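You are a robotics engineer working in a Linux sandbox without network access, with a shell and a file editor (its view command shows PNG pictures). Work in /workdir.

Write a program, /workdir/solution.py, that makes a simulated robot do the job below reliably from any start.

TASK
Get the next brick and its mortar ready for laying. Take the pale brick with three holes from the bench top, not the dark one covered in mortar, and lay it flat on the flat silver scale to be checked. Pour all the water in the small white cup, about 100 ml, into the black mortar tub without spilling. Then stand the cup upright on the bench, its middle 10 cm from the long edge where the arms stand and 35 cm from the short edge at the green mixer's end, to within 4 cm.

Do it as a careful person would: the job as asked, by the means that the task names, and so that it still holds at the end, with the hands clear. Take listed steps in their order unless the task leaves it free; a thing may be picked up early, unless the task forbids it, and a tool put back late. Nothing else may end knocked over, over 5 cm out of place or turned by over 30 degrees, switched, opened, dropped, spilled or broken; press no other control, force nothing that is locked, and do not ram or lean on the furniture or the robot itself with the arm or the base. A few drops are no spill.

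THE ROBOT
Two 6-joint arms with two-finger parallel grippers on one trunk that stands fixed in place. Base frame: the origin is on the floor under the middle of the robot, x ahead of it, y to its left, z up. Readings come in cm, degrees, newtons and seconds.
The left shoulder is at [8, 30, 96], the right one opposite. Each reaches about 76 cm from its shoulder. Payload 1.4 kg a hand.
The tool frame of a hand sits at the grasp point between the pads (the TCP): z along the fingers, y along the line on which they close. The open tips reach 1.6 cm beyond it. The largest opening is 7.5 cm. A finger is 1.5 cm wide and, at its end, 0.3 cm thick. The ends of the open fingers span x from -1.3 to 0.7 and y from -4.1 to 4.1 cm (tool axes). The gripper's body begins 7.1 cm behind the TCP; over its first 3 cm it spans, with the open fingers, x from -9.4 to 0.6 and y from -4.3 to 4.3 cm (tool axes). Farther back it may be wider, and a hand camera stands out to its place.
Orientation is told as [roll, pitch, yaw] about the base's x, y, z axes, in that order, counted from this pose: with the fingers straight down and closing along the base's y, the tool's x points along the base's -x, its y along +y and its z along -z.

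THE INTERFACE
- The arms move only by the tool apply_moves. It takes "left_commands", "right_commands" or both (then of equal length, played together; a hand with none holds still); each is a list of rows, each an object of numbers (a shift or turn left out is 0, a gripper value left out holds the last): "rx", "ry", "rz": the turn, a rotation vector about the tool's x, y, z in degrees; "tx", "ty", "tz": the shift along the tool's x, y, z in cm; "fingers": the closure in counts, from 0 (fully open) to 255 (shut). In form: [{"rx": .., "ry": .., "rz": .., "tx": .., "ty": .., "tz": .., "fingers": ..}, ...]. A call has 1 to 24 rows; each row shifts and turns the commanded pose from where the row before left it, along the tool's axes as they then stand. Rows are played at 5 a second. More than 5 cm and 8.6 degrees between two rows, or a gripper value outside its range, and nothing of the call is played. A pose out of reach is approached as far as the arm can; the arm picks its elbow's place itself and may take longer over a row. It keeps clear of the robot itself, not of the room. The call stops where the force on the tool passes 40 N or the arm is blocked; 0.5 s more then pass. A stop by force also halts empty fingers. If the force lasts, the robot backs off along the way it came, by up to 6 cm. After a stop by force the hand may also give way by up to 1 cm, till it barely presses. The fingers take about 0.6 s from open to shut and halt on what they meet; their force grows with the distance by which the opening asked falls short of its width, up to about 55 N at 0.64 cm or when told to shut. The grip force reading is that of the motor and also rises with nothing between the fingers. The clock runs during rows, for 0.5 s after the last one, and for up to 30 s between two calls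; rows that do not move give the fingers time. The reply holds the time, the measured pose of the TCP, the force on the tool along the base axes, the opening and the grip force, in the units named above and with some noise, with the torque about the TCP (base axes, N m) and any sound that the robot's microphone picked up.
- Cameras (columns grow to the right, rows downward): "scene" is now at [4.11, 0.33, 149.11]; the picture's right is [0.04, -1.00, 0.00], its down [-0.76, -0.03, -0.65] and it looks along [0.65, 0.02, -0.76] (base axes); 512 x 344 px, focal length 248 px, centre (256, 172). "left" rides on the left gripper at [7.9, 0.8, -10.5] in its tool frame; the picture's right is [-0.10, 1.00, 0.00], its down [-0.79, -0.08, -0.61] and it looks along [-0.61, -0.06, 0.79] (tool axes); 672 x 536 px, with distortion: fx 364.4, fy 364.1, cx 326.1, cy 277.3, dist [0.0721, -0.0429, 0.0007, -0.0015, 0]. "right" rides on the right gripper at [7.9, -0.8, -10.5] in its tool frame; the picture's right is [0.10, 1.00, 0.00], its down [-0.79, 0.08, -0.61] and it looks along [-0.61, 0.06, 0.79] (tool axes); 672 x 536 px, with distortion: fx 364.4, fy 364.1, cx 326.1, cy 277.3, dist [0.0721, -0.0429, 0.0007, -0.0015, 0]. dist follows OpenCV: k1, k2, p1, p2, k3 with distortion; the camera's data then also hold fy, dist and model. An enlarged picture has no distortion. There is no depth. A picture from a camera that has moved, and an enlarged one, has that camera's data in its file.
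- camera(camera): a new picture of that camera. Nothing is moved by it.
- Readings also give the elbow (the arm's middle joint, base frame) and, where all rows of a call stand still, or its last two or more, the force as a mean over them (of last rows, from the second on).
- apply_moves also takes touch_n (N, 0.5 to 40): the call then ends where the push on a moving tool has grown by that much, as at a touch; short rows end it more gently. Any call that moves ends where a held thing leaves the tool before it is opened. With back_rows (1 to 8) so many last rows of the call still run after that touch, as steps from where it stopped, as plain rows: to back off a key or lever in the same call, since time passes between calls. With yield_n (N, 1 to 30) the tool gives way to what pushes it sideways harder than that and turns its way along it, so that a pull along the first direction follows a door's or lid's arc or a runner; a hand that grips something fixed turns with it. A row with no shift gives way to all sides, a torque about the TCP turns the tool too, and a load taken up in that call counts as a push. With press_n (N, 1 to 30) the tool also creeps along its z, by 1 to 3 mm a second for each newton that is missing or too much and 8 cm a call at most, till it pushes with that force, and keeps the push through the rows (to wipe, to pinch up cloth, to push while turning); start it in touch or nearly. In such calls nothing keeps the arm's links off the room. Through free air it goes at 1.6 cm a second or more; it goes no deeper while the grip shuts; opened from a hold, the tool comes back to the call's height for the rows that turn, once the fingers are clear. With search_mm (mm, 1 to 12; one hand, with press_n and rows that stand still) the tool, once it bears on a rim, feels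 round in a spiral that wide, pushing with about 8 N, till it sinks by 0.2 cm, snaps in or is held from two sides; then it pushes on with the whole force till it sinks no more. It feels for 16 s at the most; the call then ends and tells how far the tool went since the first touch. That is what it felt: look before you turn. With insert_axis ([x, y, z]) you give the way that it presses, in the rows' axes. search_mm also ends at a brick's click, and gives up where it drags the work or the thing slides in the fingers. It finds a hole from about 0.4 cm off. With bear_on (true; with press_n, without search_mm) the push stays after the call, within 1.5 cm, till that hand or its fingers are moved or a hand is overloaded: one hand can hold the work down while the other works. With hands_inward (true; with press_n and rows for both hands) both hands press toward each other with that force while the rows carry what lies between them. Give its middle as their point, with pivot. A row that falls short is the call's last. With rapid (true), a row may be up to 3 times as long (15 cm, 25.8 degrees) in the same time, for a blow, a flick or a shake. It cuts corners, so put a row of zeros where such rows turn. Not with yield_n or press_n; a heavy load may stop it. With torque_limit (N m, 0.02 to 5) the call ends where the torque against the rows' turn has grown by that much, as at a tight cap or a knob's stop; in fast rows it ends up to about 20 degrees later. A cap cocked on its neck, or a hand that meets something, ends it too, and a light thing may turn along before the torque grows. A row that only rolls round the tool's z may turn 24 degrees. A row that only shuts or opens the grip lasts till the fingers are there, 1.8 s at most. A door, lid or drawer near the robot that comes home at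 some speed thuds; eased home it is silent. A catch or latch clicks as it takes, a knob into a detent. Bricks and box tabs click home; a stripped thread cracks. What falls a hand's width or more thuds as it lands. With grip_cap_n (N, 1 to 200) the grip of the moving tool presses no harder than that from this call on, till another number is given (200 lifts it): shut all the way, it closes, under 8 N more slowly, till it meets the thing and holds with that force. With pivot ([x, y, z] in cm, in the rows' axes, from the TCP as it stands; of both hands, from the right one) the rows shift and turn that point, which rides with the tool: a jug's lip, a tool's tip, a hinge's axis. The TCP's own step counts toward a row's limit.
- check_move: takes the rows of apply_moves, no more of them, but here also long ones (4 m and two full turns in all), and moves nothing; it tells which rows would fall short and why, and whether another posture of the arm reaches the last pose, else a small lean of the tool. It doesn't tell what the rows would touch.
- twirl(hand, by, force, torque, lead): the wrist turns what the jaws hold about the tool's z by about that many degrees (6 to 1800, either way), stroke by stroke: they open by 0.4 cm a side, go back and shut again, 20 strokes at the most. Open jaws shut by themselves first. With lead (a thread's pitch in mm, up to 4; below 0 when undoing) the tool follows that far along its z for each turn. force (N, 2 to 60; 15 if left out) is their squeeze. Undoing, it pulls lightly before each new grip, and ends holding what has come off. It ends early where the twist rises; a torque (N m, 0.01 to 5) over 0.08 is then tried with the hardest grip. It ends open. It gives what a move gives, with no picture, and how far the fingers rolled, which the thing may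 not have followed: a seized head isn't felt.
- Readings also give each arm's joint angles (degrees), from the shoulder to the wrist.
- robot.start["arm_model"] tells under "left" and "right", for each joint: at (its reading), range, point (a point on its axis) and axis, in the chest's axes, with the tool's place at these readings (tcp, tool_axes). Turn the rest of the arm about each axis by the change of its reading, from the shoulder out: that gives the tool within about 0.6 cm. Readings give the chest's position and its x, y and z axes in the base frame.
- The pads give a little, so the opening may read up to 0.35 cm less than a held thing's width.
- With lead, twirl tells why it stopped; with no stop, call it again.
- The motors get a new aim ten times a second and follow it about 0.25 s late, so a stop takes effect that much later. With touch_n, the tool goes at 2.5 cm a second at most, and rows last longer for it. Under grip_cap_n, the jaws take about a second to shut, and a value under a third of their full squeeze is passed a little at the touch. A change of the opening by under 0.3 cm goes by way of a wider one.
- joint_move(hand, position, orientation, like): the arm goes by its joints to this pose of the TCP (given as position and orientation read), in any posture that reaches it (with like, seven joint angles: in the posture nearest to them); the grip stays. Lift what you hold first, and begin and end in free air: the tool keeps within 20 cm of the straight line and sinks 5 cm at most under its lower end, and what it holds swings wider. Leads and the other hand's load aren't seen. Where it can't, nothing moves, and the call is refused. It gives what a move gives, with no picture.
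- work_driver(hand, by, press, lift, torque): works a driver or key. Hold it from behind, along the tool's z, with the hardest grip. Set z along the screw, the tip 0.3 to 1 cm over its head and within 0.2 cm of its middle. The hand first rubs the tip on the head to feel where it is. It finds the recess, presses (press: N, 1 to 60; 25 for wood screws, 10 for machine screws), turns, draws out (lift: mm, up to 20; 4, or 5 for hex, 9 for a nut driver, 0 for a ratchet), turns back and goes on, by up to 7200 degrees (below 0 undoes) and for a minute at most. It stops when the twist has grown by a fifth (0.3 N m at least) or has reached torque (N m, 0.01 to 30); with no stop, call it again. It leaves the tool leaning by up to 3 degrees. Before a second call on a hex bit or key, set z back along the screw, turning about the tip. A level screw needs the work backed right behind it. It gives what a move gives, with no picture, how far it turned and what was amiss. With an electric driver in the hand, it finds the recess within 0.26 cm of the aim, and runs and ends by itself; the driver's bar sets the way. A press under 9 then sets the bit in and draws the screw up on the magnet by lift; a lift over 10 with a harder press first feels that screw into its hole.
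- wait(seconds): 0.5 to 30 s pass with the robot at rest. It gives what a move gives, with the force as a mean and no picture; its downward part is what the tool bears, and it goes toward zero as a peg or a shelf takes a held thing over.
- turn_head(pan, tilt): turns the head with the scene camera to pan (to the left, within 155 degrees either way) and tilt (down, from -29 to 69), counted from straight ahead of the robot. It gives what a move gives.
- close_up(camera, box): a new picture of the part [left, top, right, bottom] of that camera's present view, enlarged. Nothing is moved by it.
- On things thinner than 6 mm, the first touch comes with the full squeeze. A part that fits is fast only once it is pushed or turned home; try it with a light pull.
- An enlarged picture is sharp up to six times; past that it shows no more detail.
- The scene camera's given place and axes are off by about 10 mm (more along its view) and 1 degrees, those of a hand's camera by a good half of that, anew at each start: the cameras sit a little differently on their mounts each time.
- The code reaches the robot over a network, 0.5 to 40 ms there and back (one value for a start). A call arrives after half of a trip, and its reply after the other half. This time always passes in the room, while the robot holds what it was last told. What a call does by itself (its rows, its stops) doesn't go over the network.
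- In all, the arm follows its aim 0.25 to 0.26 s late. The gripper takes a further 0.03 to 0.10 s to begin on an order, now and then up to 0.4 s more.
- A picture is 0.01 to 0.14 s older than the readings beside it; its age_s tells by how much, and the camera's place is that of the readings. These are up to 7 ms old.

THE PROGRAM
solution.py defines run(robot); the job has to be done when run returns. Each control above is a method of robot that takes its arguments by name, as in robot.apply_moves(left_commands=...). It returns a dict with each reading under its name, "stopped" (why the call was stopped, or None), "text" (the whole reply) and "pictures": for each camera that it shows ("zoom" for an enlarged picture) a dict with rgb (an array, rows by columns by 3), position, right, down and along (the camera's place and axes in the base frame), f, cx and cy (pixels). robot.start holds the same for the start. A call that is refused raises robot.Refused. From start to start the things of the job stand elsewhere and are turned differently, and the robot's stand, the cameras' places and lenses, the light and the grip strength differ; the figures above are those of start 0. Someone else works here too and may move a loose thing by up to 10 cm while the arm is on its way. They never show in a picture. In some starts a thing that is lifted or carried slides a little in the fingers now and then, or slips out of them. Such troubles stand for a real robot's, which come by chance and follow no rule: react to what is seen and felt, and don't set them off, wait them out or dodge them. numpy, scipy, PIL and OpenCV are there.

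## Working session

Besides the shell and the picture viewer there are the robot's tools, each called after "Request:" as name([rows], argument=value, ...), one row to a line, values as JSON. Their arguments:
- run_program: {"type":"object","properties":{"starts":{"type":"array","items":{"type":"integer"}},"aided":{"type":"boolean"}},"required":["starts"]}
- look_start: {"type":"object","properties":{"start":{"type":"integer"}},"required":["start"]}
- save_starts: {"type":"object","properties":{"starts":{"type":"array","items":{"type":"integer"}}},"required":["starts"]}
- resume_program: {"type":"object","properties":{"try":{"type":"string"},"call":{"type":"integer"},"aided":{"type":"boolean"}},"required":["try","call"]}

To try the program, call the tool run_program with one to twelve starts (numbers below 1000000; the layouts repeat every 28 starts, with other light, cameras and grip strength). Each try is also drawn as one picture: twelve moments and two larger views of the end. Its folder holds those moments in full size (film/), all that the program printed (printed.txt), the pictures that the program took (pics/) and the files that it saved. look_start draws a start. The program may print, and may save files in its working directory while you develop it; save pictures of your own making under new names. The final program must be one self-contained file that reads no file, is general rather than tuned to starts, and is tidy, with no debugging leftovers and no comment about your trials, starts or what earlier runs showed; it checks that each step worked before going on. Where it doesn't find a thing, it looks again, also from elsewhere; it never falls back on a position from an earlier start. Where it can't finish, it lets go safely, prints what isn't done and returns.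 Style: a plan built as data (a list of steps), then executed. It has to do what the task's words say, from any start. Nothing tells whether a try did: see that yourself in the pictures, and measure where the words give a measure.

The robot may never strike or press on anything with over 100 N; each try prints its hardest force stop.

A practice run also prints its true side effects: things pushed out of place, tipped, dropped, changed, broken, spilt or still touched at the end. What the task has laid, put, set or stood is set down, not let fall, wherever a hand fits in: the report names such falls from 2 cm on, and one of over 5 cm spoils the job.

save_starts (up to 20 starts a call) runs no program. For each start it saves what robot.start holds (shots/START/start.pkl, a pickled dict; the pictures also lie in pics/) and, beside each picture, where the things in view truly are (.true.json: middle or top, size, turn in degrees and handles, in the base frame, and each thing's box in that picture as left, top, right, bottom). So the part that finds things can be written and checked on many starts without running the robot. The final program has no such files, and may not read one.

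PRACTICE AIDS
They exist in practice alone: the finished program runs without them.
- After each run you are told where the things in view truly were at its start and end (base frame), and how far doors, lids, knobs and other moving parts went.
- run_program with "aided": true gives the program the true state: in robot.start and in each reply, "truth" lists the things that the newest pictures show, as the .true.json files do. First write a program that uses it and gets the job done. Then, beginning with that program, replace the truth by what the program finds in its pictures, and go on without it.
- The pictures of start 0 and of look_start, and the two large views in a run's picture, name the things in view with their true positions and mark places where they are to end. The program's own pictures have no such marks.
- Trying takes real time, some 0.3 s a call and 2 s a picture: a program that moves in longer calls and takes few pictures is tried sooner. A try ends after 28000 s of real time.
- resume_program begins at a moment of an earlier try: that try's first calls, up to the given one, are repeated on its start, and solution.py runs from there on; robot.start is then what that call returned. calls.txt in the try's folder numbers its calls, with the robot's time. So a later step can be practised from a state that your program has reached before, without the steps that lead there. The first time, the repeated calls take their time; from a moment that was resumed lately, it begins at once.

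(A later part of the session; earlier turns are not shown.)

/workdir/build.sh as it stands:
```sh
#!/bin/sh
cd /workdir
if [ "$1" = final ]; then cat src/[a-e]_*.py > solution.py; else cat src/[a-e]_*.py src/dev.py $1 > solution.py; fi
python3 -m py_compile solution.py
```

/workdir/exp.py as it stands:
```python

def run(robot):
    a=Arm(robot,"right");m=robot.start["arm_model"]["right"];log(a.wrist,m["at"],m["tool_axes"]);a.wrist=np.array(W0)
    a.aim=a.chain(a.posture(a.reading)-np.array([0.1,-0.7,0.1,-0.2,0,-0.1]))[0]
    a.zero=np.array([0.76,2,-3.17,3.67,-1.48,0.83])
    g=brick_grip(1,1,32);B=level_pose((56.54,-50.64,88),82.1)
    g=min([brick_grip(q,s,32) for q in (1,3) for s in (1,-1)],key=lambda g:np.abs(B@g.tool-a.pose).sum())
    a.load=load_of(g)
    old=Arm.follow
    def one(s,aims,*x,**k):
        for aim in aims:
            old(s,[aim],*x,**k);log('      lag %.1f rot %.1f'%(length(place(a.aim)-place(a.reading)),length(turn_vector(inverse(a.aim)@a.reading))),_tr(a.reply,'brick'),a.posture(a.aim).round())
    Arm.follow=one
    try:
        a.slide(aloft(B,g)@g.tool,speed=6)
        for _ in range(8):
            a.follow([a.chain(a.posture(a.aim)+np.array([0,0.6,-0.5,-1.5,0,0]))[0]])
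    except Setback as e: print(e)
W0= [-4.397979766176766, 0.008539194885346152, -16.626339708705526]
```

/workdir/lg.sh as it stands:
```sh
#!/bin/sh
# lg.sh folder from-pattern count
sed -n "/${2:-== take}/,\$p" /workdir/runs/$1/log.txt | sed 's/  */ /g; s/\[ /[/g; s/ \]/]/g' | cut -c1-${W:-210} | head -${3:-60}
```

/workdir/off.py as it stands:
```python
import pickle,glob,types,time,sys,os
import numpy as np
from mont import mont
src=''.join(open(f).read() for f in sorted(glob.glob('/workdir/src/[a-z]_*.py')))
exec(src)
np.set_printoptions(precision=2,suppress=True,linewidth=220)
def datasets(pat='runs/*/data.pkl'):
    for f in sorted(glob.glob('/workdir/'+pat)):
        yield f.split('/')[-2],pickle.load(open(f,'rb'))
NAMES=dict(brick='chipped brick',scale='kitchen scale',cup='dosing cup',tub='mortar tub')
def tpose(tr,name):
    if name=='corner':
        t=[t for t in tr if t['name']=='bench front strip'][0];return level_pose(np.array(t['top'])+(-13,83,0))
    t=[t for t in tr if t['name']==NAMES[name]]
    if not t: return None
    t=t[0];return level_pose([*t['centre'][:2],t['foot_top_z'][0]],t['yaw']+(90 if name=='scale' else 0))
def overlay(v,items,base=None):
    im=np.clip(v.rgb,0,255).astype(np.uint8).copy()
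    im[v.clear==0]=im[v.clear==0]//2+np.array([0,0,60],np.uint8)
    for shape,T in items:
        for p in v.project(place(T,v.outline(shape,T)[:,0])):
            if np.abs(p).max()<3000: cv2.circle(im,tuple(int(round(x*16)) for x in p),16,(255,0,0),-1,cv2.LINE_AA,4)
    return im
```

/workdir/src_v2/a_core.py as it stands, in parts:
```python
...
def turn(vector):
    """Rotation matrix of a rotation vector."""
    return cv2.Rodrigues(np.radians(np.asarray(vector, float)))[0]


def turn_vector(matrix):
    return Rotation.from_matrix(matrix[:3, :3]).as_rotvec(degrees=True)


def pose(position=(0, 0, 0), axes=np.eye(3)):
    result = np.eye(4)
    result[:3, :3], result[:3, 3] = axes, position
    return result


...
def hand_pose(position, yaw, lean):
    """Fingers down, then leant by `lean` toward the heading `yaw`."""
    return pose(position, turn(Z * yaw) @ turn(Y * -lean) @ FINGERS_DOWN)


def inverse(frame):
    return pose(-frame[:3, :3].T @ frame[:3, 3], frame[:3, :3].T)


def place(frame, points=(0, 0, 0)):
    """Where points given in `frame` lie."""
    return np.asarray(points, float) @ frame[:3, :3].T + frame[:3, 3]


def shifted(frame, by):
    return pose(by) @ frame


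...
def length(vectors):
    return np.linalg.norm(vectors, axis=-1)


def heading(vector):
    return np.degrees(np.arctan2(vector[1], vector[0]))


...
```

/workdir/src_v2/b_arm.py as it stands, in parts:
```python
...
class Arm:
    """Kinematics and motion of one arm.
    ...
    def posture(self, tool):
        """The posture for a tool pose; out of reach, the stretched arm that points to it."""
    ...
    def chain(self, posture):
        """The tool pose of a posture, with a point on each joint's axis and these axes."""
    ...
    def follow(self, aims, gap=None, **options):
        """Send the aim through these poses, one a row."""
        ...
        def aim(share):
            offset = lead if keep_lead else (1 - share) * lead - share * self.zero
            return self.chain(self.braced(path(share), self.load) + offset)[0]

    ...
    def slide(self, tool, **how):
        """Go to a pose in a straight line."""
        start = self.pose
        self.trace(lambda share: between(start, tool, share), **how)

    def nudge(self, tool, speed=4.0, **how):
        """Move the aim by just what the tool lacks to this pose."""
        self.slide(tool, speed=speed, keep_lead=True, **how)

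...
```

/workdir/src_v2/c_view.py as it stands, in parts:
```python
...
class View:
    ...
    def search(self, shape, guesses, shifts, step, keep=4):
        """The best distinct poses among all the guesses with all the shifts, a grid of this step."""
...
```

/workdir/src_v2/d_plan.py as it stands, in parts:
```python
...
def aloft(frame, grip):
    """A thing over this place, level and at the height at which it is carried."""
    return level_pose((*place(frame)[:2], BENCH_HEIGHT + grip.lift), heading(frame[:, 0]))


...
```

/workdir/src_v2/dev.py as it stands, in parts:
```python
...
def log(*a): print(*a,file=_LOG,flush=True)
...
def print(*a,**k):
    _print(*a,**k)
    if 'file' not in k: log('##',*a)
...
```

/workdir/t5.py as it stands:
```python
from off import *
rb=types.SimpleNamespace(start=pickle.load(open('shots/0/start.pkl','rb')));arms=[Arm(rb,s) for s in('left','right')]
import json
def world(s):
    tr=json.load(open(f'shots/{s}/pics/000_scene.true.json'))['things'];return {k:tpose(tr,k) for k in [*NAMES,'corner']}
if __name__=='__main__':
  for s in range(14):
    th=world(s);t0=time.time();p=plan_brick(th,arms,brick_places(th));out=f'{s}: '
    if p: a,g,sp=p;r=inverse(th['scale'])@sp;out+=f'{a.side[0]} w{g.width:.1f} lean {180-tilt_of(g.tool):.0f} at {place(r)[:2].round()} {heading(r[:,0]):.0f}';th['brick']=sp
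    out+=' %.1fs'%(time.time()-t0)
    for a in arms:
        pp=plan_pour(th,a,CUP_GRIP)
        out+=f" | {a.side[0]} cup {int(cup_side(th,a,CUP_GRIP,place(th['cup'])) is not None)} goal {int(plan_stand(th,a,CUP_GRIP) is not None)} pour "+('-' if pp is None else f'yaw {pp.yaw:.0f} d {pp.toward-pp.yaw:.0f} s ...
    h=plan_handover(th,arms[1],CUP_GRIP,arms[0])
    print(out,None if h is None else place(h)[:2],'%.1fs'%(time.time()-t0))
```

Request:
resume_program(try="013_start63", call=38, aided=true)

```text
start 63: the program ran to its end; ended at 70 s after 21 calls; force stops 0; side effects: feed brick is still touched; picture: runs/018_start63/film.png
truly, at the start (base frame, cm): chipped brick middle [56.5, -50.3, 90.8], turned 82.0 degrees; kitchen scale middle [56.0, -20.1, 88.9], turned -90.0 degrees; dosing cup middle [41.2, 1.3, 92.3], turned 94.0 degrees; mortar tub middle [56.2, 1.2, 92.8], turned -99.0 degrees; bench front strip top [50.5, -28.0, 88.0], turned -90.0 degrees; gauging trowel middle [48.0, -80.5, 90.8], turned -90.0 degrees; top tool chest drawer middle [55.2, 11.5, 64.6], slid to 0.0 (shut 0.0, open 37.5)
truly, at the end (base frame, cm): chipped brick middle [55.8, -49.8, 91.2], turned 82.0 degrees; kitchen scale middle [56.0, -20.1, 88.9], turned -90.0 degrees; dosing cup middle [41.2, 1.3, 92.3], turned 94.0 degrees; mortar tub middle [56.2, 1.2, 92.8], turned -99.0 degrees; bench front strip top [50.5, -28.0, 88.0], turned -90.0 degrees; belt start button middle [70.4, -60.6, 94.3], slid to -0.0 (shut 0.0, open 0.4); belt direction switch middle [76.7, -60.6, 94.4], turned to -35.0 degrees (shut -35.0, open 35.0); belt stop button middle [70.4, -67.2, 94.3], slid to -0.0 (shut 0.0, open 0.4); gauging trowel middle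 [48.0, -80.5, 90.8], turned -90.0 degrees; belt speed switch middle [76.7, -67.2, 94.4], turned to -35.0 degrees (shut -35.0, open 35.0); emergency stop middle [84.6, -60.6, 96.1], slid to 0.0 (shut 0.0, open 0.7); feed power switch middle [84.6, -67.2, 94.4], turned to 90.0 degrees (shut 0.0, open 90.0); sponge middle [84.0, -78.5, 89.6]; wire brush middle [66.5, -86.0, 90.0], turned -90.0 degrees
truly, parts that move: top tool chest drawer slides from 0 (shut) to 375 (open) mm: 0 at the start, 0 to 0 on the way, 0 at the end; belt start button slides from 0 (shut) to 4 (open) mm: -0 at the start, -0 to -0 on the way, -0 at the end; belt direction switch turns from -35 (shut) to 35 (open) degrees: -35 at the start, -35 to -35 on the way, -35 at the end; belt stop button slides from 0 (shut) to 4 (open) mm: -0 at the start, -0 to -0 on the way, -0 at the end; belt speed switch turns from -35 (shut) to 35 (open) degrees: -35 at the start, -35 to -35 on the way, -35 at the end; emergency stop slides from 0 (shut) to 7 (open) mm: 0 at the start, 0 to 0 on the way, 0 at the end; feed power switch turns from 0 (shut) to 90 (open) degrees: 90 at the start, 90 to 90 on the way, 90 at the end
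the right arm stopped: stopped in row 1 (right hand): the arm was blocked; the commanded pose is now the measured one
```

```bash
cd /workdir && head -1 runs/018_start63/log.txt; W=150 ./lg.sh 018_start63 "mv" 60 | sed 's/TRUE brick//; s/gap.*lee/lee/' | tail -40
```

```text
[-13.1    1.3  -11.08] [-45.76, 26.66, 0.0, 92.92, 59.86, 90.5, -45.58] [[-1.0, 0.0031, -0.0007], [0.0032, 0.9999, -0.0132], [0.0006, -0.0132, -0.9999]]
 lag 0.4 rot 0.4  [56.5, -50.3, 90.8] yaw 82.0 tilt 0 z [88.0, 93.7] [-22. 40. 51. 55. 9. 10.]
 mv r 55.0 p [56.62 -48.08 93.19] dq [0. 0.1 -0.1 0.5 -0. -0.1] F [4.2, -0.8, 2.0] lee 31 
 lag 0.2 rot 0.6  [56.5, -50.3, 90.9] yaw 82.0 tilt 0 z [88.0, 93.7] [-22. 40. 50. 55. 9. 10.]
 mv r 55.7 p [56.61 -48. 93.21] dq [0.1 0.3 1. 0.3 -0. -0.2] F [-6.6, 3.7, -4.0] lee 31 
 lag 1.1 rot 1.6  [56.5, -50.3, 90.9] yaw 82.0 tilt 0 z [88.0, 93.7] [-22. 40. 49. 55. 9. 10.]
 mv r 56.4 p [56.62 -48. 93.28] dq [0.1 0.6 2.2 0.1 0.2 -0.2] F [-5.9, 3.1, -7.0] lee 30 
 lag 2.1 rot 2.9  [56.5, -50.3, 90.9] yaw 82.0 tilt 0 z [88.0, 93.7] [-22. 39. 48. 55. 9. 10.]
 mv r 57.1 p [56.65 -47.94 93.41] dq [0.2 1.7 1.8 1.4 0.1 -0.2] F [1.2, -0.7, -7.0] lee 29 
 lag 3.2 rot 4.9  [56.5, -50.3, 90.9] yaw 82.0 tilt 1 z [88.0, 93.8] [-22. 39. 47. 56. 8. 10.]
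 mv r 57.8 p [56.63 -48.01 93.43] dq [0.1 2.2 2.7 1.5 0.2 -0.3] F [-11.1, 5.3, -11.7] lee 28 
 lag 4.3 rot 6.4  [56.5, -50.3, 90.9] yaw 82.0 tilt 1 z [88.0, 93.8] [-22. 39. 46. 56. 8. 11.]
 mv r 58.5 p [56.56 -47.99 93.54] dq [0.1 2.9 2.9 2.4 0.3 -0.1] F [-9.5, 4.9, -13.3] lee 26 
 lag 5.3 rot 8.3  [56.4, -50.3, 91.0] yaw 83.0 tilt 1 z [88.0, 93.9] [-22. 38. 44. 56. 8. 11.]
 mv r 59.3 p [56.6 -47.97 93.62] dq [0.1 3.6 3.4 2.8 0.4 -0.] F [-6.4, 2.2, -13.3] lee 25 
 lag 6.4 rot 9.8  [56.4, -50.3, 91.0] yaw 83.0 tilt 2 z [88.0, 94.0] [-22. 38. 43. 57. 8. 11.]
 mv r 60.0 p [56.53 -47.96 93.73] dq [0.1 4.2 3.8 3.6 0.5 -0.3] F [-7.1, 2.7, -16.7] lee 24 
 lag 7.5 rot 11.7  [56.4, -50.3, 91.0] yaw 83.0 tilt 2 z [88.0, 94.1] [-22. 38. 42. 57. 8. 11.]
 mv r 60.7 p [56.18 -47.81 93.89] dq [0.1 4.9 3.7 5.6 0.6 -0.2] F [-12.3, 5.5, -19.2] lee 22 
 lag 8.6 rot 14.2  [56.0, -50.2, 91.2] yaw 83.0 tilt 3 z [88.0, 94.4] [-22. 37. 40. 57. 8. 11.]
 mv r 61.4 p [55.92 -47.64 94.06] dq [0.1 5.2 4.5 6.6 0.7 -0.5] F [-10.8, 4.9, -19.8] lee 21 
 lag 9.7 rot 16.4  [55.7, -50.0, 91.3] yaw 82.0 tilt 4 z [88.0, 94.6] [-22. 37. 39. 57. 8. 11.]
 mv r 62.1 p [56.07 -47.69 94.77] dq [0. 5.4 4.6 7.1 1.1 -0.6] F [-11.8, 5.2, -20.3] lee 19 
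 lag 10.1 rot 17.2  [55.9, -50.0, 92.0] yaw 83.0 tilt 4 z [88.7, 95.3] [-22. 37. 37. 58. 8. 11.]
 mv r 62.9 p [56.44 -47.77 95.95] dq [0.1 5.5 4.1 7.5 1. -1.] F [10.6, -5.2, -11.7] lee 18 
 lag 10.0 rot 17.2  [56.3, -50.2, 93.1] yaw 82.0 tilt 2 z [89.9, 96.2] [-22. 37. 36. 58. 7. 11.]
 mv r 63.6 p [56.49 -47.87 96.47] dq [0. 5.6 4.7 7.7 1. -1.1] F [12.7, -5.0, -11.3] lee 16 
 lag 10.6 rot 18.2  [56.3, -50.3, 93.6] yaw 82.0 tilt 2 z [90.5, 96.6] [-22. 37. 34. 59. 7. 11.]
 mv r 64.3 p [56.68 -47.84 97.33] dq [0.1 5.8 3.9 8.5 1.2 -1.1] F [-11.2, 5.2, -21.6] lee 15 
 lag 10.5 rot 18.5  [56.6, -50.3, 94.5] yaw 82.0 tilt 1 z [91.5, 97.5] [-21. 37. 33. 59. 7. 11.]
 mv r 65.2 p [56.76 -47.81 97.77] dq [0.1 5.7 4.3 8.5 1.3 -1.2] F [6.0, -2.3, -14.4] lee 14 
 lag 10.6 rot 18.7  [56.6, -50.4, 94.9] yaw 82.0 tilt 1 z [92.0, 97.9] [-21. 36. 32. 59. 7. 11.]
 mv r 66.1 p [56.83 -47.88 98.2] dq [0.1 5.7 3.9 8.8 1.3 -1.2] F [11.4, -4.5, -10.7] lee 14 
 lag 10.5 rot 18.6  [56.7, -50.4, 95.3] yaw 82.0 tilt 0 z [92.4, 98.2] [-21. 36. 32. 59. 7. 11.]
 mv r 66.8 p [57.17 -48.12 98.34] dq [-0. 5.2 4.1 9.5 1.3 -1.2] F [-11.9, 5.3, -20.3] lee 13 
 lag 10.6 rot 19.1  [57.1, -50.6, 95.6] yaw 82.0 tilt 1 z [92.7, 98.5] [-21. 37. 31. 58. 7. 11.]
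 mv r 67.5 p [57.7 -48.37 98.41] dq [-0. 5.1 4.1 9.9 1.2 -1.2] F [-8.3, 3.8, -15.5] lee 13 
 lag 10.7 rot 19.3  [57.7, -50.8, 95.7] yaw 82.0 tilt 2 z [92.6, 98.7] [-21. 38. 31. 56. 7. 11.]
 mv r 69.8 p [55.98 -47.53 93.67] dq [0. 0. -0. 0. 0. 0.] F [4.6, -0.8, -5.6] lee 16 [('stops so far', 1)]
!! the right arm stopped: stopped in row 1 (right hand): the arm was blocked; the commanded pose is now the measured one
## the right arm stopped: stopped in row 1 (right hand): the arm was blocked; the commanded pose is now the measured one
```

```bash
cd /workdir && for d in runs/00[789]_* runs/01[0123]_*; do python3 - $d <<'E'
import sys,re,numpy as np
L=[l for l in open(sys.argv[1]+'/log.txt') if ' dq ' in l and ' r ' in l and 'stops so far' not in l]
if L:
  D=np.array([np.array(re.search(r'dq \[(.*?)\]',l)[1].split(),float) for l in L])
  s=D[:,1:4].sum(1);i=np.argsort(-s)[:2]
  print(sys.argv[1][5:],s[i].round(1),D[i[0]])
E
done; W=150 ./lg.sh 011_start10 "mv" 200 | grep " dq " | sed 's/F.*lee/lee/' | tail -22
```

```text
007_start0 [18.6 17.7] [-0.   5.7  4.2  8.7  0.2 -0.9]
008_start0 [0.9 0.7] [0.1 0.2 0.5 0.2 0.2 0.2]
009_start0 [0.9 0.8] [ 0.1  0.4  0.8 -0.3 -0.1  0. ]
009_start10 [22.   1.3] [ 0.5  5.3  5.  11.7 -1.7 -2.2]
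009_start2 [16.8 16.3] [-0.2  6.6  3.6  6.6  2.2 -0.8]
010_start10 [1.2 0.7] [ 0.6  0.9 -0.1  0.4 -0.3 -0.2]
011_start10 [22.5 21.9] [ 0.2  5.6  3.5 13.4 -1.4 -1.7]
012_start0 [20.  19.9] [-0.1  7.4  4.2  8.4  0.7 -1.1]
012_start10 [18.4 18.4] [-0.   7.   3.2  8.2 -0.8  0.8]
012_start2 [17.1 17. ] [-0.1  7.2  2.8  7.1  2.4 -0.9]
013_start56 [19.8 19.4] [-0.2  6.9  4.1  8.8  0.8 -1.3]
013_start57 [16.6 16.5] [-0.3  6.1  3.5  7.   2.1 -0.9]
013_start59 [16.6 16.5] [-0.1  5.4  4.6  6.6  0.3  0.9]
013_start60 [19.9 19.7] [-0.2  5.6  5.2  9.1 -0.8 -1.3]
013_start61 [13.7 13.5] [-0.   3.9  4.8  5.  -0.3  1.2]
013_start62 [19.9 19.3] [ 0.   6.1  4.8  9.  -1.3  1.3]
013_start63 [1.3 1.1] [ 0.1  0.9 -0.3  0.7 -0.3  0.2]
013_start64 [18.3 17.9] [ 0.1  6.1  4.1  8.1  2.2 -1.3]
013_start65 [19.2 18.8] [0.  6.2 5.  8.  0.1 1.1]
013_start67 [17.9 17.6] [-0.2  6.5  2.4  9.  -0.3  1.5]
013_start68 [17.7 17.6] [-0.1  5.9  3.3  8.5 -0.6  1.2]
013_start69 [17.1 17. ] [ 0.1  5.9  4.6  6.6  0.4 -1.2]
 mv r 52.8 p [44.7 -35.33 96.21] dq [0.5 4.1 4.7 11.5 -2.2 -2.4] give [0.4 4.8 5.5 17.5 -0.3 -2.8] lee 58 
 mv r 56.8 p [44.95 -30.71 95.88] dq [-0.2 5.5 3.7 12.6 -0.4 -1.4] give [-0.4 4.2 3.3 6.4 -1.7 -1.3] lee 55 
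 mv r 58.5 p [45.03 -30.65 96.24] dq [0.2 5.6 3.5 13.4 -1.4 -1.7] give [-0.2 3.7 2. 0.5 -1.5 -0.7] lee 54 
 mv r 61.8 p [42.46 -30.41 93.56] dq [0. 3.8 3.8 9.8 -0.5 -1.5] give [0.2 1. 1. 2.2 -1.1 0.6] lee 52 [('stops so far', 1)]
 mv r 65.3 p [45.75 -30.69 97.22] dq [-0.1 2.8 4.9 8.6 -0.5 -2.4] give [-0. 5.4 5.9 19. -1.1 -2.3] lee 56 [('stops so fa
 mv r 69.5 p [41.5 -30.37 93.86] dq [0. 3.7 3.9 10.3 -0.9 -1.5] give [0.1 1.5 2.1 7.9 -1.8 -0.3] lee 49 [('stops so far',
 mv r 74.6 p [41.99 -30.27 93.77] dq [0. 3.8 3.8 9.7 -0.5 -1.5] give [0. 1.8 2.4 8.1 -2.1 -0.4] lee 52 [('stops so far', 
 mv r 81.5 p [41.87 -30.2 93.58] dq [0. 3.7 3.8 9.4 -0.3 -1.4] give [0.1 1. 1.6 5.5 -1.8 0.3] lee 52 [('stops so far', 4)
 mv r 86.5 p [42.51 -30.33 93.62] dq [-0. 3.8 3.8 9.8 -0.3 -1.5] give [0.3 1.1 1.8 7. -1.5 -0.2] lee 52 [('stops so far',
 mv r 92.8 p [41.68 -30.18 93.9] dq [0. 3.7 3.9 10.6 -0.9 -1.5] give [-0. 1.5 2.1 8. -2.4 -0.5] lee 48 [('stops so far', 
 mv r 97.8 p [42.03 -30.25 93.79] dq [-0. 3.8 3.8 9.7 -0.5 -1.4] give [-0.1 1.8 2.2 7.8 -2.6 -0.1] lee 52 [('stops so fa
 mv r 103.2 p [41.88 -30.31 93.81] dq [-0. 3.7 3.8 9.5 -0.4 -1.4] give [0.4 2. 2.7 9.6 -1.1 -0.6] lee 52 [('stops so far'
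 mv r 108.3 p [42.34 -30.26 93.75] dq [-0. 3.8 3.8 9.9 -0.4 -1.5] give [0.1 1.3 1.9 7.1 -2.1 -0.1] lee 52 [('stops so far
 mv r 113.8 p [41.94 -30.27 93.94] dq [0. 3.8 3.9 10.9 -1. -1.6] give [-0.1 1.8 2.3 8.8 -2.6 -0.6] lee 48 [('stops so fa
 mv r 118.8 p [41.88 -30.18 93.9] dq [0. 3.7 3.8 9.7 -0.5 -1.4] give [0.1 2. 2.6 9.7 -1.9 -0.7] lee 52 [('stops so far', 
 mv r 124.1 p [41.91 -30.1 93.82] dq [0. 3.7 3.8 9.6 -0.4 -1.5] give [-0. 1.7 2.4 8.9 -2.3 -0.4] lee 52 [('stops so far',
 mv r 129.1 p [42.17 -30.2 93.72] dq [0. 3.8 3.8 9.8 -0.3 -1.5] give [0. 1.6 2.1 8. -2. -0.1] lee 52 [('stops so far', 13)
 mv r 134.6 p [41.92 -30.3 94.05] dq [-0. 3.8 3.9 10.9 -1. -1.5] give [0. 2.1 2.8 10.5 -2.1 -0.7] lee 48 [('stops so far'
 mv r 139.6 p [42.05 -30.23 93.92] dq [0. 3.8 3.8 9.9 -0.5 -1.5] give [0.3 1.9 2.6 9.7 -0.9 -1.] lee 51 [('stops so far',
 mv r 144.7 p [41.82 -30.19 93.92] dq [0. 3.7 3.8 9.5 -0.5 -1.4] give [0.1 1.8 2.3 8.4 -1.8 -0.7] lee 52 [('stops so far'
 mv r 149.7 p [42.27 -30.31 93.77] dq [-0. 3.8 3.8 9.8 -0.4 -1.5] give [-0.2 1.4 2.1 8.3 -2.8 0.1] lee 52 [('stops so fa
 mv r 151.5 p [44.8 -30.79 93.52] dq [0.3 -0.4 -1. 2.2 -1.8 -1.1] give [-0.2 1. 1.8 10.2 -2.3 -1.3] lee 46 [('stops so fa
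```

```bash
cd /workdir && cat > t12.py <<'E'
from t5 import *
import re
a=arms[1]
for d in sys.argv[1:]:
    rows=[];lean=None
    for l in open(d+'/log.txt'):
        if '== take' in l: lean=float(re.search(r'lean (\S+)',l)[1]) if 'brick' in l else None
        if d.endswith('018_start63'): lean=32
        if ' dq ' in l and ' r ' in l and lean and ('stops so far' not in l or '013_start63' in d):
            dq=np.array(re.search(r'dq \[(.*?)\]',l)[1].split(),float);p=np.array(re.search(r' p \[(.*?)\]',l)[1].split(),float)
            T=hand_pose(p,heading(p-a.root),lean);q=a.posture(T);A=a.chain(q-dq)[0]
            rows.append([length(place(A)-p),length(turn_vector(inverse(A)@T)),*dq[1:4],*(q-dq)[1:4],*q[1:4]])
    R=np.array(rows)
    if len(R): print(d[5:],R[R[:,0].argmax()].round(1),R[R[:,1].argmax()].round(1)[:2],'min elbow aim',R[R[:,0]>6][:,6].min().round(1) if (R[:,0]>6).any() else '')
E
python3 t12.py runs/007_* runs/009_start10 runs/01[1238]_*
```

```text
Traceback (most recent call last):
  File "/workdir/t12.py", line 7, in <module>
    if '== take' in l: lean=float(re.search(r'lean (\S+)',l)[1]) if 'brick' in l else None
                                  ~~~~~~~~~~~~~~~~~~~~~~~~~~^^^
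TypeError: 'NoneType' object is not subscriptable
```

```bash
cd /workdir && python3 t12.py runs/01[1238]_*; grep "== take" runs/009*/log.txt runs/01[01]*/log.txt | cut -c1-170 | head; grep -B4 -m1 "blocked" runs/009_start2/log.txt runs/009_start0/log.txt runs/010_start10/log.txt runs/008_start0/log.txt | grep dq | cut -c1-200
```

```text
012_start0 [11.7 20.   7.4  4.2  8.4 28.6 43.  56.4 36.  47.2 64.8] [11.7 20. ] min elbow aim 24.2
012_start10 [10.6 18.4  7.1  4.1  7.2 31.9 37.5 64.2 39.  41.6 71.4] [10.6 18.4] min elbow aim 36.5
012_start2 [10.2 17.2  7.1  4.1  5.8 28.3 46.6 60.1 35.4 50.7 65.9] [ 9.8 17.3] min elbow aim 41.5
013_start56 [11.4 19.9  6.9  4.1  8.8 29.3 43.  55.9 36.2 47.1 64.7] [11.4 19.9] min elbow aim 27.1
013_start57 [ 8.9 16.5  5.9  3.8  6.8 17.2 62.3 55.9 23.1 66.1 62.7] [ 8.7 16.7] min elbow aim 52.9
013_start59 [ 9.5 16.5  6.2  3.6  6.7 31.3 44.4 59.8 37.5 48.  66.5] [ 9.1 16.6] min elbow aim 37.5
013_start60 [11.4 19.4  6.3  4.9  8.  20.  61.1 43.8 26.3 66.  51.8] [11.4 20. ] min elbow aim 52.2
013_start61 [ 7.3 13.8  3.9  4.8  5.  22.1 55.4 64.8 26.  60.2 69.8] [ 7.3 13.8] min elbow aim 55.0
013_start62 [11.9 19.3  7.9  3.6  7.7 26.6 51.2 46.9 34.5 54.8 54.6] [11.2 20. ] min elbow aim 46.0
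013_start63 [11.2 18.9  7.4  3.8  7.6 30.4 40.3 58.5 37.8 44.1 66.1] [11.2 18.9] min elbow aim 27.8
013_start64 [10.7 18.1  6.8  4.   7.1 29.1 44.8 56.2 35.9 48.8 63.3] [10.6 18.5] min elbow aim 37.2
013_start65 [11.2 19.2  6.2  5.   8.  31.2 41.4 56.2 37.4 46.4 64.2] [11.2 19.2] min elbow aim 38.4
013_start67 [10.1 18.   6.5  2.4  9.  31.1 46.  53.  37.6 48.4 62. ] [10.1 18. ] min elbow aim 39.5
013_start68 [10.2 17.6  6.1  3.3  8.2 32.2 45.2 53.  38.3 48.5 61.2] [10.  17.7] min elbow aim 38.3
013_start69 [ 9.6 17.1  5.9  4.6  6.6 22.3 55.1 57.5 28.2 59.7 64.1] [ 9.6 17.1] min elbow aim 41.3
018_start63 [10.5 18.1  5.6  4.7  7.7 36.2 35.6 58.2 41.8 40.3 65.9] [10.4 19.2] min elbow aim 19.3
runs/009_start0/log.txt:== take brick right w2.1 [2.65 0.14 5.1 ] lean 32.0 roll 0.0 [ 58.86 -31.41  88.  ] yaw 114.2 up [0. 0.]
runs/009_start0/log.txt:== take brick right w2.1 [-2.65  0.14  5.1 ] lean 32.0 roll 0.0 [ 48.62 -30.74  88.  ] yaw 115.1 up [0. 0.]
runs/009_start0/log.txt:== take brick right w2.1 [2.65 0.14 5.1 ] lean 32.0 roll 0.0 [ 55.87 -29.92  88.  ] yaw 119.1 up [0. 0.]
runs/009_start0/log.txt:== take brick right w2.1 [2.65 0.02 5.1 ] lean 40.0 roll 0.0 [ 62.7  -28.05  88.  ] yaw 97.9 up [0. 0.]
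runs/009_start0/log.txt:== take brick right w2.1 [2.65 0.02 5.1 ] lean 40.0 roll 0.0 [ 62.72 -28.07  88.  ] yaw 97.9 up [0. 0.]
runs/009_start0/log.txt:== take brick right w2.1 [2.65 0.02 5.1 ] lean 40.0 roll 0.0 [ 62.72 -28.06  88.  ] yaw 97.8 up [0. 0.]
runs/009_start10/log.txt:== take brick right w2.9 [0.05 3.06 5.1 ] lean 44.0 roll 0.0 [ 46.1  -33.37  88.  ] yaw 19.6 up [0. 0.]
runs/009_start10/log.txt:== take brick right w2.9 [0.05 3.06 5.1 ] lean 44.0 roll 0.0 [ 38.58 -32.52  88.  ] yaw 19.3 up [0. 0.]
runs/009_start2/log.txt:== take brick right w2.1 [2.65 0.2  5.1 ] lean 28.0 roll 0.0 [ 46.22 -54.17  88.  ] yaw 72.2 up [0. 0.]
runs/009_start2/log.txt:== take cup right w6.1 [0.  0.  5.7] lean 60.0 roll 0.0 [42.58 -9.57 88.  ] yaw 29.2 up [0. 0.]
runs/009_start0/log.txt-   mv r 55.5 p [ 54.71 -29.23  93.49] dq [-0.   5.2  4.1 11.3 -0.7 -1.7] give [ 0.4  1.   1.   4.8 -1.9  1. ] F [-1.0, 1.1, -2.3] gap 2.23 lee 54  [('stops so far', 1)]
```

```bash
cd /workdir && python3 - <<'E'
s=open('exp.py').read()
i=s.index('        a.slide(aloft');j=s.index('    except Setback')
s=s[:i]+'''        Arm.follow=old
        a.slide(shifted(B,Z*2.5)@g.tool,speed=6)
        Arm.follow=one
        a.nudge(shifted(B,(-10,4,2.5))@g.tool,speed=7)
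        a.nudge(shifted(B,(-10,4,7))@g.tool,speed=4)
        Arm.follow=old
        a.nudge(shifted(B,(0,0,5))@g.tool,speed=4)
        Arm.follow=one
        for _ in range(12):
            a.follow([a.chain(a.posture(a.aim)+np.array([0,0.6,-0.5,-1.5,0,0])*1.5)[0]])
'''+s[j:]
s=s.replace("a.posture(a.aim).round())","a.posture(a.aim).round(),(a.posture(a.reading)-a.posture(a.aim))[1:4].round(1),a.gap)")
open('exp.py','w').write(s)
E
./build.sh exp.py
```

```text
(no output)
```

Request:
resume_program(try="013_start63", call=38, aided=true)

```text
start 63: the program ran to its end; ended at 81 s after 28 calls; force stops 0; side effects: feed brick is still touched; picture: runs/019_start63/film.png
truly, at the start (base frame, cm): chipped brick middle [56.5, -50.3, 90.8], turned 82.0 degrees; kitchen scale middle [56.0, -20.1, 88.9], turned -90.0 degrees; dosing cup middle [41.2, 1.3, 92.3], turned 94.0 degrees; mortar tub middle [56.2, 1.2, 92.8], turned -99.0 degrees; bench front strip top [50.5, -28.0, 88.0], turned -90.0 degrees; gauging trowel middle [48.0, -80.5, 90.8], turned -90.0 degrees; top tool chest drawer middle [55.2, 11.5, 64.6], slid to 0.0 (shut 0.0, open 37.5)
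truly, at the end (base frame, cm): chipped brick middle [56.9, -50.0, 91.1], turned 82.0 degrees; kitchen scale middle [56.0, -20.1, 88.9], turned -90.0 degrees; dosing cup middle [41.2, 1.3, 92.3], turned 94.0 degrees; mortar tub middle [56.2, 1.2, 92.8], turned -99.0 degrees; bench front strip top [50.5, -28.0, 88.0], turned -90.0 degrees; belt start button middle [70.4, -60.6, 94.3], slid to -0.0 (shut 0.0, open 0.4); belt direction switch middle [76.7, -60.6, 94.4], turned to -35.0 degrees (shut -35.0, open 35.0); belt stop button middle [70.4, -67.2, 94.3], slid to -0.0 (shut 0.0, open 0.4); belt speed switch middle [76.7, -67.2, 94.4], turned to -35.0 degrees (shut -35.0, open 35.0); gauging trowel middle [48.0, -80.5, 90.8], turned -90.0 degrees; emergency stop middle [84.6, -60.6, 96.1], slid to 0.0 (shut 0.0, open 0.7); feed power switch middle [84.6, -67.2, 94.4], turned to 90.0 degrees (shut 0.0, open 90.0); sponge middle [84.0, -78.5, 89.6]; wire brush middle [66.5, -86.0, 90.0], turned -90.0 degrees
truly, parts that move: top tool chest drawer slides from 0 (shut) to 375 (open) mm: 0 at the start, 0 to 0 on the way, 0 at the end; belt start button slides from 0 (shut) to 4 (open) mm: -0 at the start, -0 to -0 on the way, -0 at the end; belt direction switch turns from -35 (shut) to 35 (open) degrees: -35 at the start, -35 to -35 on the way, -35 at the end; belt stop button slides from 0 (shut) to 4 (open) mm: -0 at the start, -0 to -0 on the way, -0 at the end; belt speed switch turns from -35 (shut) to 35 (open) degrees: -35 at the start, -35 to -35 on the way, -35 at the end; emergency stop slides from 0 (shut) to 7 (open) mm: 0 at the start, 0 to 0 on the way, 0 at the end; feed power switch turns from 0 (shut) to 90 (open) degrees: 90 at the start, 90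 to 90 on the way, 90 at the end
the right arm stopped: stopped in row 1 (right hand): the arm was blocked; the commanded pose is now the measured one
```

```bash
cd /workdir && W=150 ./lg.sh 019_start63 "mv" 160 | grep -v " mv " | sed 's/TRUE brick//; s/gap.*lee/lee/' | tail -40
```

```text
 lag 11.4 rot 19.3  [56.4, -50.3, 92.1] yaw 82.0 tilt 1 z [89.1, 95.1] [-21. 34. 41. 52. 7. 11.] [6.9 3.7 8.5] 2.18
 lag 12.0 rot 20.0  [55.7, -50.0, 91.4] yaw 82.0 tilt 2 z [88.3, 94.5] [-21. 32. 45. 51. 7. 11.] [7.5 3.8 8.4] 2.18
 lag 11.3 rot 19.3  [54.8, -49.7, 91.8] yaw 82.0 tilt 2 z [88.7, 94.8] [-21. 29. 49. 49. 7. 11.] [7.3 3.3 8.6] 2.18
 lag 11.3 rot 19.3  [53.4, -49.2, 91.6] yaw 82.0 tilt 2 z [88.5, 94.7] [-21. 26. 55. 47. 7. 11.] [6.8 4.1 8.2] 2.18
 lag 10.8 rot 18.8  [52.1, -48.7, 91.8] yaw 82.0 tilt 2 z [88.7, 94.8] [-21. 22. 61. 45. 7. 11.] [6.7 3.8 8.1] 2.18
 lag 10.4 rot 18.5  [50.9, -48.4, 91.8] yaw 82.0 tilt 2 z [88.8, 94.8] [-21. 19. 65. 44. 7. 11.] [6.7 3.3 8.2] 2.18
 lag 10.2 rot 18.5  [49.6, -47.9, 91.8] yaw 82.0 tilt 2 z [88.8, 94.8] [-21. 16. 70. 42. 7. 11.] [6.6 3.3 8.4] 2.18
 lag 9.8 rot 18.1  [48.3, -47.4, 91.9] yaw 82.0 tilt 2 z [88.8, 94.9] [-21. 14. 74. 41. 7. 11.] [6.3 3.3 8.3] 2.18
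 lag 9.8 rot 17.9  [47.3, -47.0, 91.8] yaw 82.0 tilt 2 z [88.8, 94.8] [-21. 12. 77. 40. 7. 11.] [6.1 3.7 8.] 2.18
 lag 9.6 rot 17.7  [46.6, -46.7, 91.8] yaw 82.0 tilt 2 z [88.8, 94.8] [-21. 10. 79. 40. 7. 11.] [6. 3.6 7.9] 2.18
 lag 9.5 rot 17.7  [46.3, -46.6, 91.8] yaw 82.0 tilt 2 z [88.8, 94.8] [-21. 9. 80. 40. 7. 11.] [5.8 3.7 8.] 2.18
 lag 9.7 rot 17.8  [46.3, -46.6, 91.8] yaw 82.0 tilt 2 z [88.8, 94.8] [-21. 9. 80. 40. 7. 11.] [5.9 4. 7.6] 2.18
 lag 9.9 rot 17.9  [46.2, -46.5, 91.9] yaw 82.0 tilt 2 z [88.9, 94.9] [-21. 9. 79. 41. 7. 11.] [6. 4.5 7.3] 2.18
 lag 10.3 rot 18.5  [46.0, -46.4, 92.2] yaw 82.0 tilt 2 z [89.1, 95.2] [-21. 9. 78. 42. 7. 11.] [6. 5. 7.3] 2.18
 lag 10.1 rot 18.4  [46.1, -46.5, 93.0] yaw 82.0 tilt 2 z [90.0, 96.0] [-21. 9. 77. 43. 7. 11.] [6.2 4.5 7.5] 2.18
 lag 9.9 rot 18.3  [46.1, -46.4, 93.9] yaw 82.0 tilt 2 z [90.9, 97.0] [-21. 8. 76. 45. 7. 11.] [5.9 4.4 7.8] 2.18
 lag 10.1 rot 18.6  [46.1, -46.3, 94.5] yaw 82.0 tilt 2 z [91.5, 97.5] [-21. 8. 74. 46. 7. 11.] [6.1 4.6 7.7] 2.18
 lag 9.9 rot 18.5  [46.3, -46.3, 95.4] yaw 82.0 tilt 2 z [92.4, 98.3] [-21. 8. 73. 48. 7. 11.] [6.2 4.3 7.8] 2.18
 lag 10.0 rot 18.5  [46.1, -46.3, 95.8] yaw 82.0 tilt 2 z [92.9, 98.8] [-21. 8. 72. 49. 7. 11.] [5.9 4.8 7.6] 2.18
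 lag 9.9 rot 18.6  [46.2, -46.3, 96.2] yaw 82.0 tilt 1 z [93.2, 99.2] [-21. 8. 71. 50. 7. 11.] [6. 4.6 7.8] 2.18
 lag 9.8 rot 18.5  [46.2, -46.3, 96.5] yaw 82.0 tilt 1 z [93.5, 99.4] [-21. 8. 70. 50. 7. 11.] [6. 4.5 7.8] 2.18
 lag 10.6 rot 19.5  [57.2, -50.3, 97.2] yaw 82.0 tilt 2 z [94.1, 100.2] [-21. 36. 29. 59. 7. 11.] [5.2 3.9 10.1] 2.18
 lag 11.5 rot 20.6  [58.2, -50.7, 96.5] yaw 82.0 tilt 3 z [93.4, 99.7] [-21. 37. 28. 57. 7. 11.] [5.9 3.7 10.6] 2.18
 lag 11.7 rot 20.7  [59.0, -51.0, 96.8] yaw 82.0 tilt 4 z [93.4, 100.1] [-21. 38. 28. 54. 7. 11.] [5.2 4.6 10.7] 2.18
!! the right arm stopped: stopped in row 1 (right hand): the arm was blocked; the commanded pose is now the measured one
## the right arm stopped: stopped in row 1 (right hand): the arm was blocked; the commanded pose is now the measured one
```

```bash
cd /workdir && python3 - <<'E'
s=open('exp.py').read()
i=s.index('        Arm.follow=old');j=s.index('    except Setback')
s=s[:i]+'''        def sample(n):
            for _ in range(n):
                r=robot.check_move(right_commands=[dict(tz=0.0)])
                if 'right_position' not in r: r=robot.camera(camera='right')
                a.reply={**a.reply,**r}
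                log('   S',r.get('t'),'lag %.1f'%length(place(a.aim)-place(a.reading)),(a.posture(a.reading)-a.posture(a.aim))[1:5].round(1))
                time.sleep(0.05)
        def part(s,aims,*x,**k):
            log('rows',len(aims));old(s,aims[:15],*x,**k);sample(12);old(s,aims[15:],*x,**k);sample(3)
        Arm.follow=part
        a.slide(aloft(B,g)@g.tool,speed=6)
        Arm.follow=old
        for _ in range(6):
            a.follow([a.chain(a.posture(a.aim)+np.array([0,0.6,-0.5,-1.5,0,0])*k/6)[0] for k in range(1,7)]);sample(1)
'''+s[j:]
open('exp.py','w').write(s)
E
./build.sh exp.py
```

```text
(no output)
```

Request:
resume_program(try="013_start63", call=38, aided=true)

```text
start 63: the program ran to its end; ended at 60 s after 27 calls; force stops 0; side effects: feed brick is still touched; picture: runs/020_start63/film.png
truly, at the start (base frame, cm): chipped brick middle [56.5, -50.3, 90.8], turned 82.0 degrees; kitchen scale middle [56.0, -20.1, 88.9], turned -90.0 degrees; dosing cup middle [41.2, 1.3, 92.3], turned 94.0 degrees; mortar tub middle [56.2, 1.2, 92.8], turned -99.0 degrees; bench front strip top [50.5, -28.0, 88.0], turned -90.0 degrees; gauging trowel middle [48.0, -80.5, 90.8], turned -90.0 degrees; top tool chest drawer middle [55.2, 11.5, 64.6], slid to 0.0 (shut 0.0, open 37.5)
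truly, at the end (base frame, cm): chipped brick middle [54.7, -49.3, 91.3], turned 82.0 degrees; kitchen scale middle [56.0, -20.1, 88.9], turned -90.0 degrees; dosing cup middle [41.2, 1.3, 92.3], turned 94.0 degrees; mortar tub middle [56.2, 1.2, 92.8], turned -99.0 degrees; bench front strip top [50.5, -28.0, 88.0], turned -90.0 degrees; belt start button middle [70.4, -60.6, 94.3], slid to -0.0 (shut 0.0, open 0.4); belt stop button middle [70.4, -67.2, 94.3], slid to -0.0 (shut 0.0, open 0.4); belt direction switch middle [76.7, -60.6, 94.4], turned to -35.0 degrees (shut -35.0, open 35.0); gauging trowel middle [48.0, -80.5, 90.8], turned -90.0 degrees; belt speed switch middle [76.7, -67.2, 94.4], turned to -35.0 degrees (shut -35.0, open 35.0); emergency stop middle [84.6, -60.6, 96.1], slid to 0.0 (shut 0.0, open 0.7); feed power switch middle [84.6, -67.2, 94.4], turned to 90.0 degrees (shut 0.0, open 90.0); sponge middle [84.0, -78.5, 89.6]; wire brush middle [66.5, -86.0, 90.0], turned -90.0 degrees
truly, parts that move: top tool chest drawer slides from 0 (shut) to 375 (open) mm: 0 at the start, 0 to 0 on the way, 0 at the end; belt start button slides from 0 (shut) to 4 (open) mm: -0 at the start, -0 to -0 on the way, -0 at the end; belt direction switch turns from -35 (shut) to 35 (open) degrees: -35 at the start, -35 to -35 on the way, -35 at the end; belt stop button slides from 0 (shut) to 4 (open) mm: -0 at the start, -0 to -0 on the way, -0 at the end; belt speed switch turns from -35 (shut) to 35 (open) degrees: -35 at the start, -35 to -35 on the way, -35 at the end; emergency stop slides from 0 (shut) to 7 (open) mm: 0 at the start, 0 to 0 on the way, 0 at the end; feed power switch turns from 0 (shut) to 90 (open) degrees: 90 at the start, 90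 to 90 on the way, 90 at the end
the right arm stopped: stopped in row 2 (right hand): the arm was blocked; the commanded pose is now the measured one
```

```bash
cd /workdir && W=110 ./lg.sh 020_start63 "rows" 160 | sed 's/TRUE brick//; s/gap.*lee/lee/' | tail -40
```

```text
rows 17
 mv r 57.0 p [56.81 -47.91 97.27] dq [0.1 6.2 3.5 8.6 1.3 -0.9] F [-9.4, 3.8, -21.1] lee 15 
 S None lag 10.5 [6.2 3.5 8.6 1.3]
 S None lag 10.5 [6.2 3.5 8.6 1.3]
 S None lag 10.5 [6.2 3.5 8.6 1.3]
 S None lag 10.5 [6.2 3.5 8.6 1.3]
 S None lag 10.5 [6.2 3.5 8.6 1.3]
 S None lag 10.5 [6.2 3.5 8.6 1.3]
 S None lag 10.5 [6.2 3.5 8.6 1.3]
 S None lag 10.5 [6.2 3.5 8.6 1.3]
 S None lag 10.5 [6.2 3.5 8.6 1.3]
 S None lag 10.5 [6.2 3.5 8.6 1.3]
 S None lag 10.5 [6.2 3.5 8.6 1.3]
 S None lag 10.5 [6.2 3.5 8.6 1.3]
 mv r 60.3 p [54.87 -47.07 93.82] dq [0. -0. 0. 0. 0. -0.] F [0.7, 0.1, -5.4] lee 14 [('stops so far',
!! the right arm stopped: stopped in row 2 (right hand): the arm was blocked; the commanded pose is now the me
## the right arm stopped: stopped in row 2 (right hand): the arm was blocked; the commanded pose is now the me
```

```bash
cd /workdir && python3 - <<'E'
s=open('exp.py').read()
i=s.index('        def sample');j=s.index('    except Setback')
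s=s[:i]+'''        def go(tag,aims):
            t=a.reply['t'];p=a.reading;A=a.aim;old(a,aims)
            log('   S',tag,'extra %.1f'%(a.reply['t']-t-.2*len(aims)-.5),'lag %.1f rot %.1f'%(length(place(a.aim)-place(a.reading)),length(turn_vector(inverse(a.aim)@a.reading))),(a.posture(a.reading)-a.posture(a.aim))[1:5].round(1),'cmd',(place(a.aim)-place(A)).round(1),'got',(place(a.reading)-place(p)).round(1))
        def by(tag,v,n=2): go(tag,[shifted(a.aim,np.array(v)*k/n) for k in range(1,n+1)])
        def part(s,aims,*x,**k):
            go('lift',aims[:15]);by('zero',(0,0,0),5);by('side',(0.3,0.7,0));by('back',(-.3,-.7,0));by('tiny side',(0,0.1,0));by('tiny up',(0,0,0.1));by('down',(0,0,-.8));by('down',(0,0,-1.8))
            for _ in range(10): by('up',(0,0,.6))
        Arm.follow=part
        a.slide(aloft(B,g)@g.tool,speed=6)
'''+s[j:]
open('exp.py','w').write(s)
E
./build.sh exp.py
```

```text
(no output)
```

Request:
resume_program(try="013_start63", call=38, aided=true)

```text
start 63: the program ran to its end; ended at 73 s after 18 calls; force stops 0; side effects: feed brick is still touched; picture: runs/021_start63/film.png
truly, at the start (base frame, cm): chipped brick middle [56.5, -50.3, 90.8], turned 82.0 degrees; kitchen scale middle [56.0, -20.1, 88.9], turned -90.0 degrees; dosing cup middle [41.2, 1.3, 92.3], turned 94.0 degrees; mortar tub middle [56.2, 1.2, 92.8], turned -99.0 degrees; bench front strip top [50.5, -28.0, 88.0], turned -90.0 degrees; gauging trowel middle [48.0, -80.5, 90.8], turned -90.0 degrees; top tool chest drawer middle [55.2, 11.5, 64.6], slid to 0.0 (shut 0.0, open 37.5)
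truly, at the end (base frame, cm): chipped brick middle [57.2, -50.3, 98.4], turned 82.0 degrees; kitchen scale middle [56.0, -20.1, 88.9], turned -90.0 degrees; dosing cup middle [41.2, 1.3, 92.3], turned 94.0 degrees; mortar tub middle [56.2, 1.2, 92.8], turned -99.0 degrees; bench front strip top [50.5, -28.0, 88.0], turned -90.0 degrees; gauging trowel middle [48.0, -80.5, 90.8], turned -90.0 degrees; emergency stop middle [84.6, -60.6, 96.1], slid to 0.0 (shut 0.0, open 0.7); feed power switch middle [84.6, -67.2, 94.4], turned to 90.0 degrees (shut 0.0, open 90.0); sponge middle [84.0, -78.5, 89.6]; wire brush middle [66.5, -86.0, 90.0], turned -90.0 degrees
truly, parts that move: top tool chest drawer slides from 0 (shut) to 375 (open) mm: 0 at the start, 0 to 0 on the way, 0 at the end; belt start button slides from 0 (shut) to 4 (open) mm: -0 at the start, -0 to -0 on the way, -0 at the end; belt direction switch turns from -35 (shut) to 35 (open) degrees: -35 at the start, -35 to -35 on the way, -35 at the end; belt stop button slides from 0 (shut) to 4 (open) mm: -0 at the start, -0 to -0 on the way, -0 at the end; belt speed switch turns from -35 (shut) to 35 (open) degrees: -35 at the start, -35 to -35 on the way, -35 at the end; emergency stop slides from 0 (shut) to 7 (open) mm: 0 at the start, 0 to 0 on the way, 0 at the end; feed power switch turns from 0 (shut) to 90 (open) degrees: 90 at the start, 90 to 90 on the way, 90 at the end
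```

```bash
cd /workdir && W=150 ./lg.sh 021_start63 "S lift" 160 | grep -v " mv "
```

```text
 S lift extra 0.1 lag 10.7 rot 18.4 [5.8 4.4 8. 1.2] cmd [3.2 -1.6 14.8] got [0.3 0. 4.1]
 S zero extra 0.0 lag 10.7 rot 18.4 [5.8 4.5 7.9 1.2] cmd [0. 0. 0.] got [0. 0. -0.]
 S side extra -0.0 lag 10.6 rot 18.4 [5.8 4.4 8.1 1.3] cmd [0.3 0.7 0.] got [0.2 0.5 0.]
 S back extra -0.0 lag 10.6 rot 18.4 [5.9 4.1 8.1 0.9] cmd [-0.3 -0.7 0.] got [-0.1 -0.3 0.]
 S tiny side extra 0.0 lag 10.6 rot 18.4 [6. 3.9 8.2 1.] cmd [0. 0.1 0.] got [0. 0. 0.]
 S tiny up extra 0.1 lag 10.7 rot 18.3 [5.7 4.6 7.7 1.1] cmd [0. 0. 0.1] got [-0. -0. 0.]
 S down extra -0.0 lag 11.1 rot 19.1 [6.9 3.2 8.7 1.1] cmd [0. 0. -0.8] got [-0.1 0. -1.2]
 S down extra -0.0 lag 11.4 rot 19.0 [7.4 3. 8.4 0.9] cmd [0. 0. -1.8] got [-0.1 0. -2.1]
 S up extra 0.0 lag 11.8 rot 19.3 [7.1 4.4 7.6 1.] cmd [0. 0. 0.6] got [-0.1 0. 0.2]
 S up extra -0.0 lag 11.2 rot 18.4 [6.4 4.6 7.3 1.] cmd [0. 0. 0.6] got [0.2 -0.1 1.2]
 S up extra 0.0 lag 10.7 rot 18.1 [5.6 4.8 7.5 1.] cmd [0. 0. 0.6] got [-0. -0. 1.1]
 S up extra 0.1 lag 10.0 rot 17.6 [5.2 4.3 8. 1.] cmd [0. 0. 0.6] got [0.1 -0. 1.3]
 S up extra -0.0 lag 10.1 rot 17.7 [5.2 4.5 7.8 1.] cmd [0. 0. 0.6] got [0.1 -0. 0.5]
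 S up extra 0.0 lag 10.0 rot 17.6 [5.2 4.5 7.8 1.] cmd [0. 0. 0.6] got [0.1 -0. 0.7]
 S up extra 0.1 lag 10.0 rot 17.8 [5.4 4. 8.1 0.9] cmd [0. 0. 0.6] got [0.1 -0. 0.6]
 S up extra 0.0 lag 9.9 rot 17.6 [5.1 4.7 7.7 1.] cmd [0. 0. 0.6] got [0.1 -0.1 0.7]
 S up extra -0.0 lag 9.9 rot 17.7 [5.6 3.9 8. 1.] cmd [0. 0. 0.6] got [0.2 -0.1 0.5]
 S up extra 0.0 lag 9.8 rot 17.6 [3.4 8.2 5.8 1.] cmd [0. 0. 0.6] got [0.1 0. 0.7]
```

```bash
cd /workdir && python3 - <<'E'
s=open('exp.py').read()
i=s.index("            go('lift'");j=s.index('        Arm.follow=part')
s=s[:i]+'''            go('lift',aims[:15])
            for x,y in zip(aims[13:],aims[14:]): log('   S step',place(y)-place(x),turn_vector(inverse(x)@y),a.posture(y))
            by('up',place(aims[-1])-place(a.aim))
            for _ in range(20): go('rot',[a.aim@pose(axes=turn(Y*-.3*k)) for k in (1,2)])
'''+s[j:]
open('exp.py','w').write(s)
E
./build.sh exp.py
```

```text
(no output)
```

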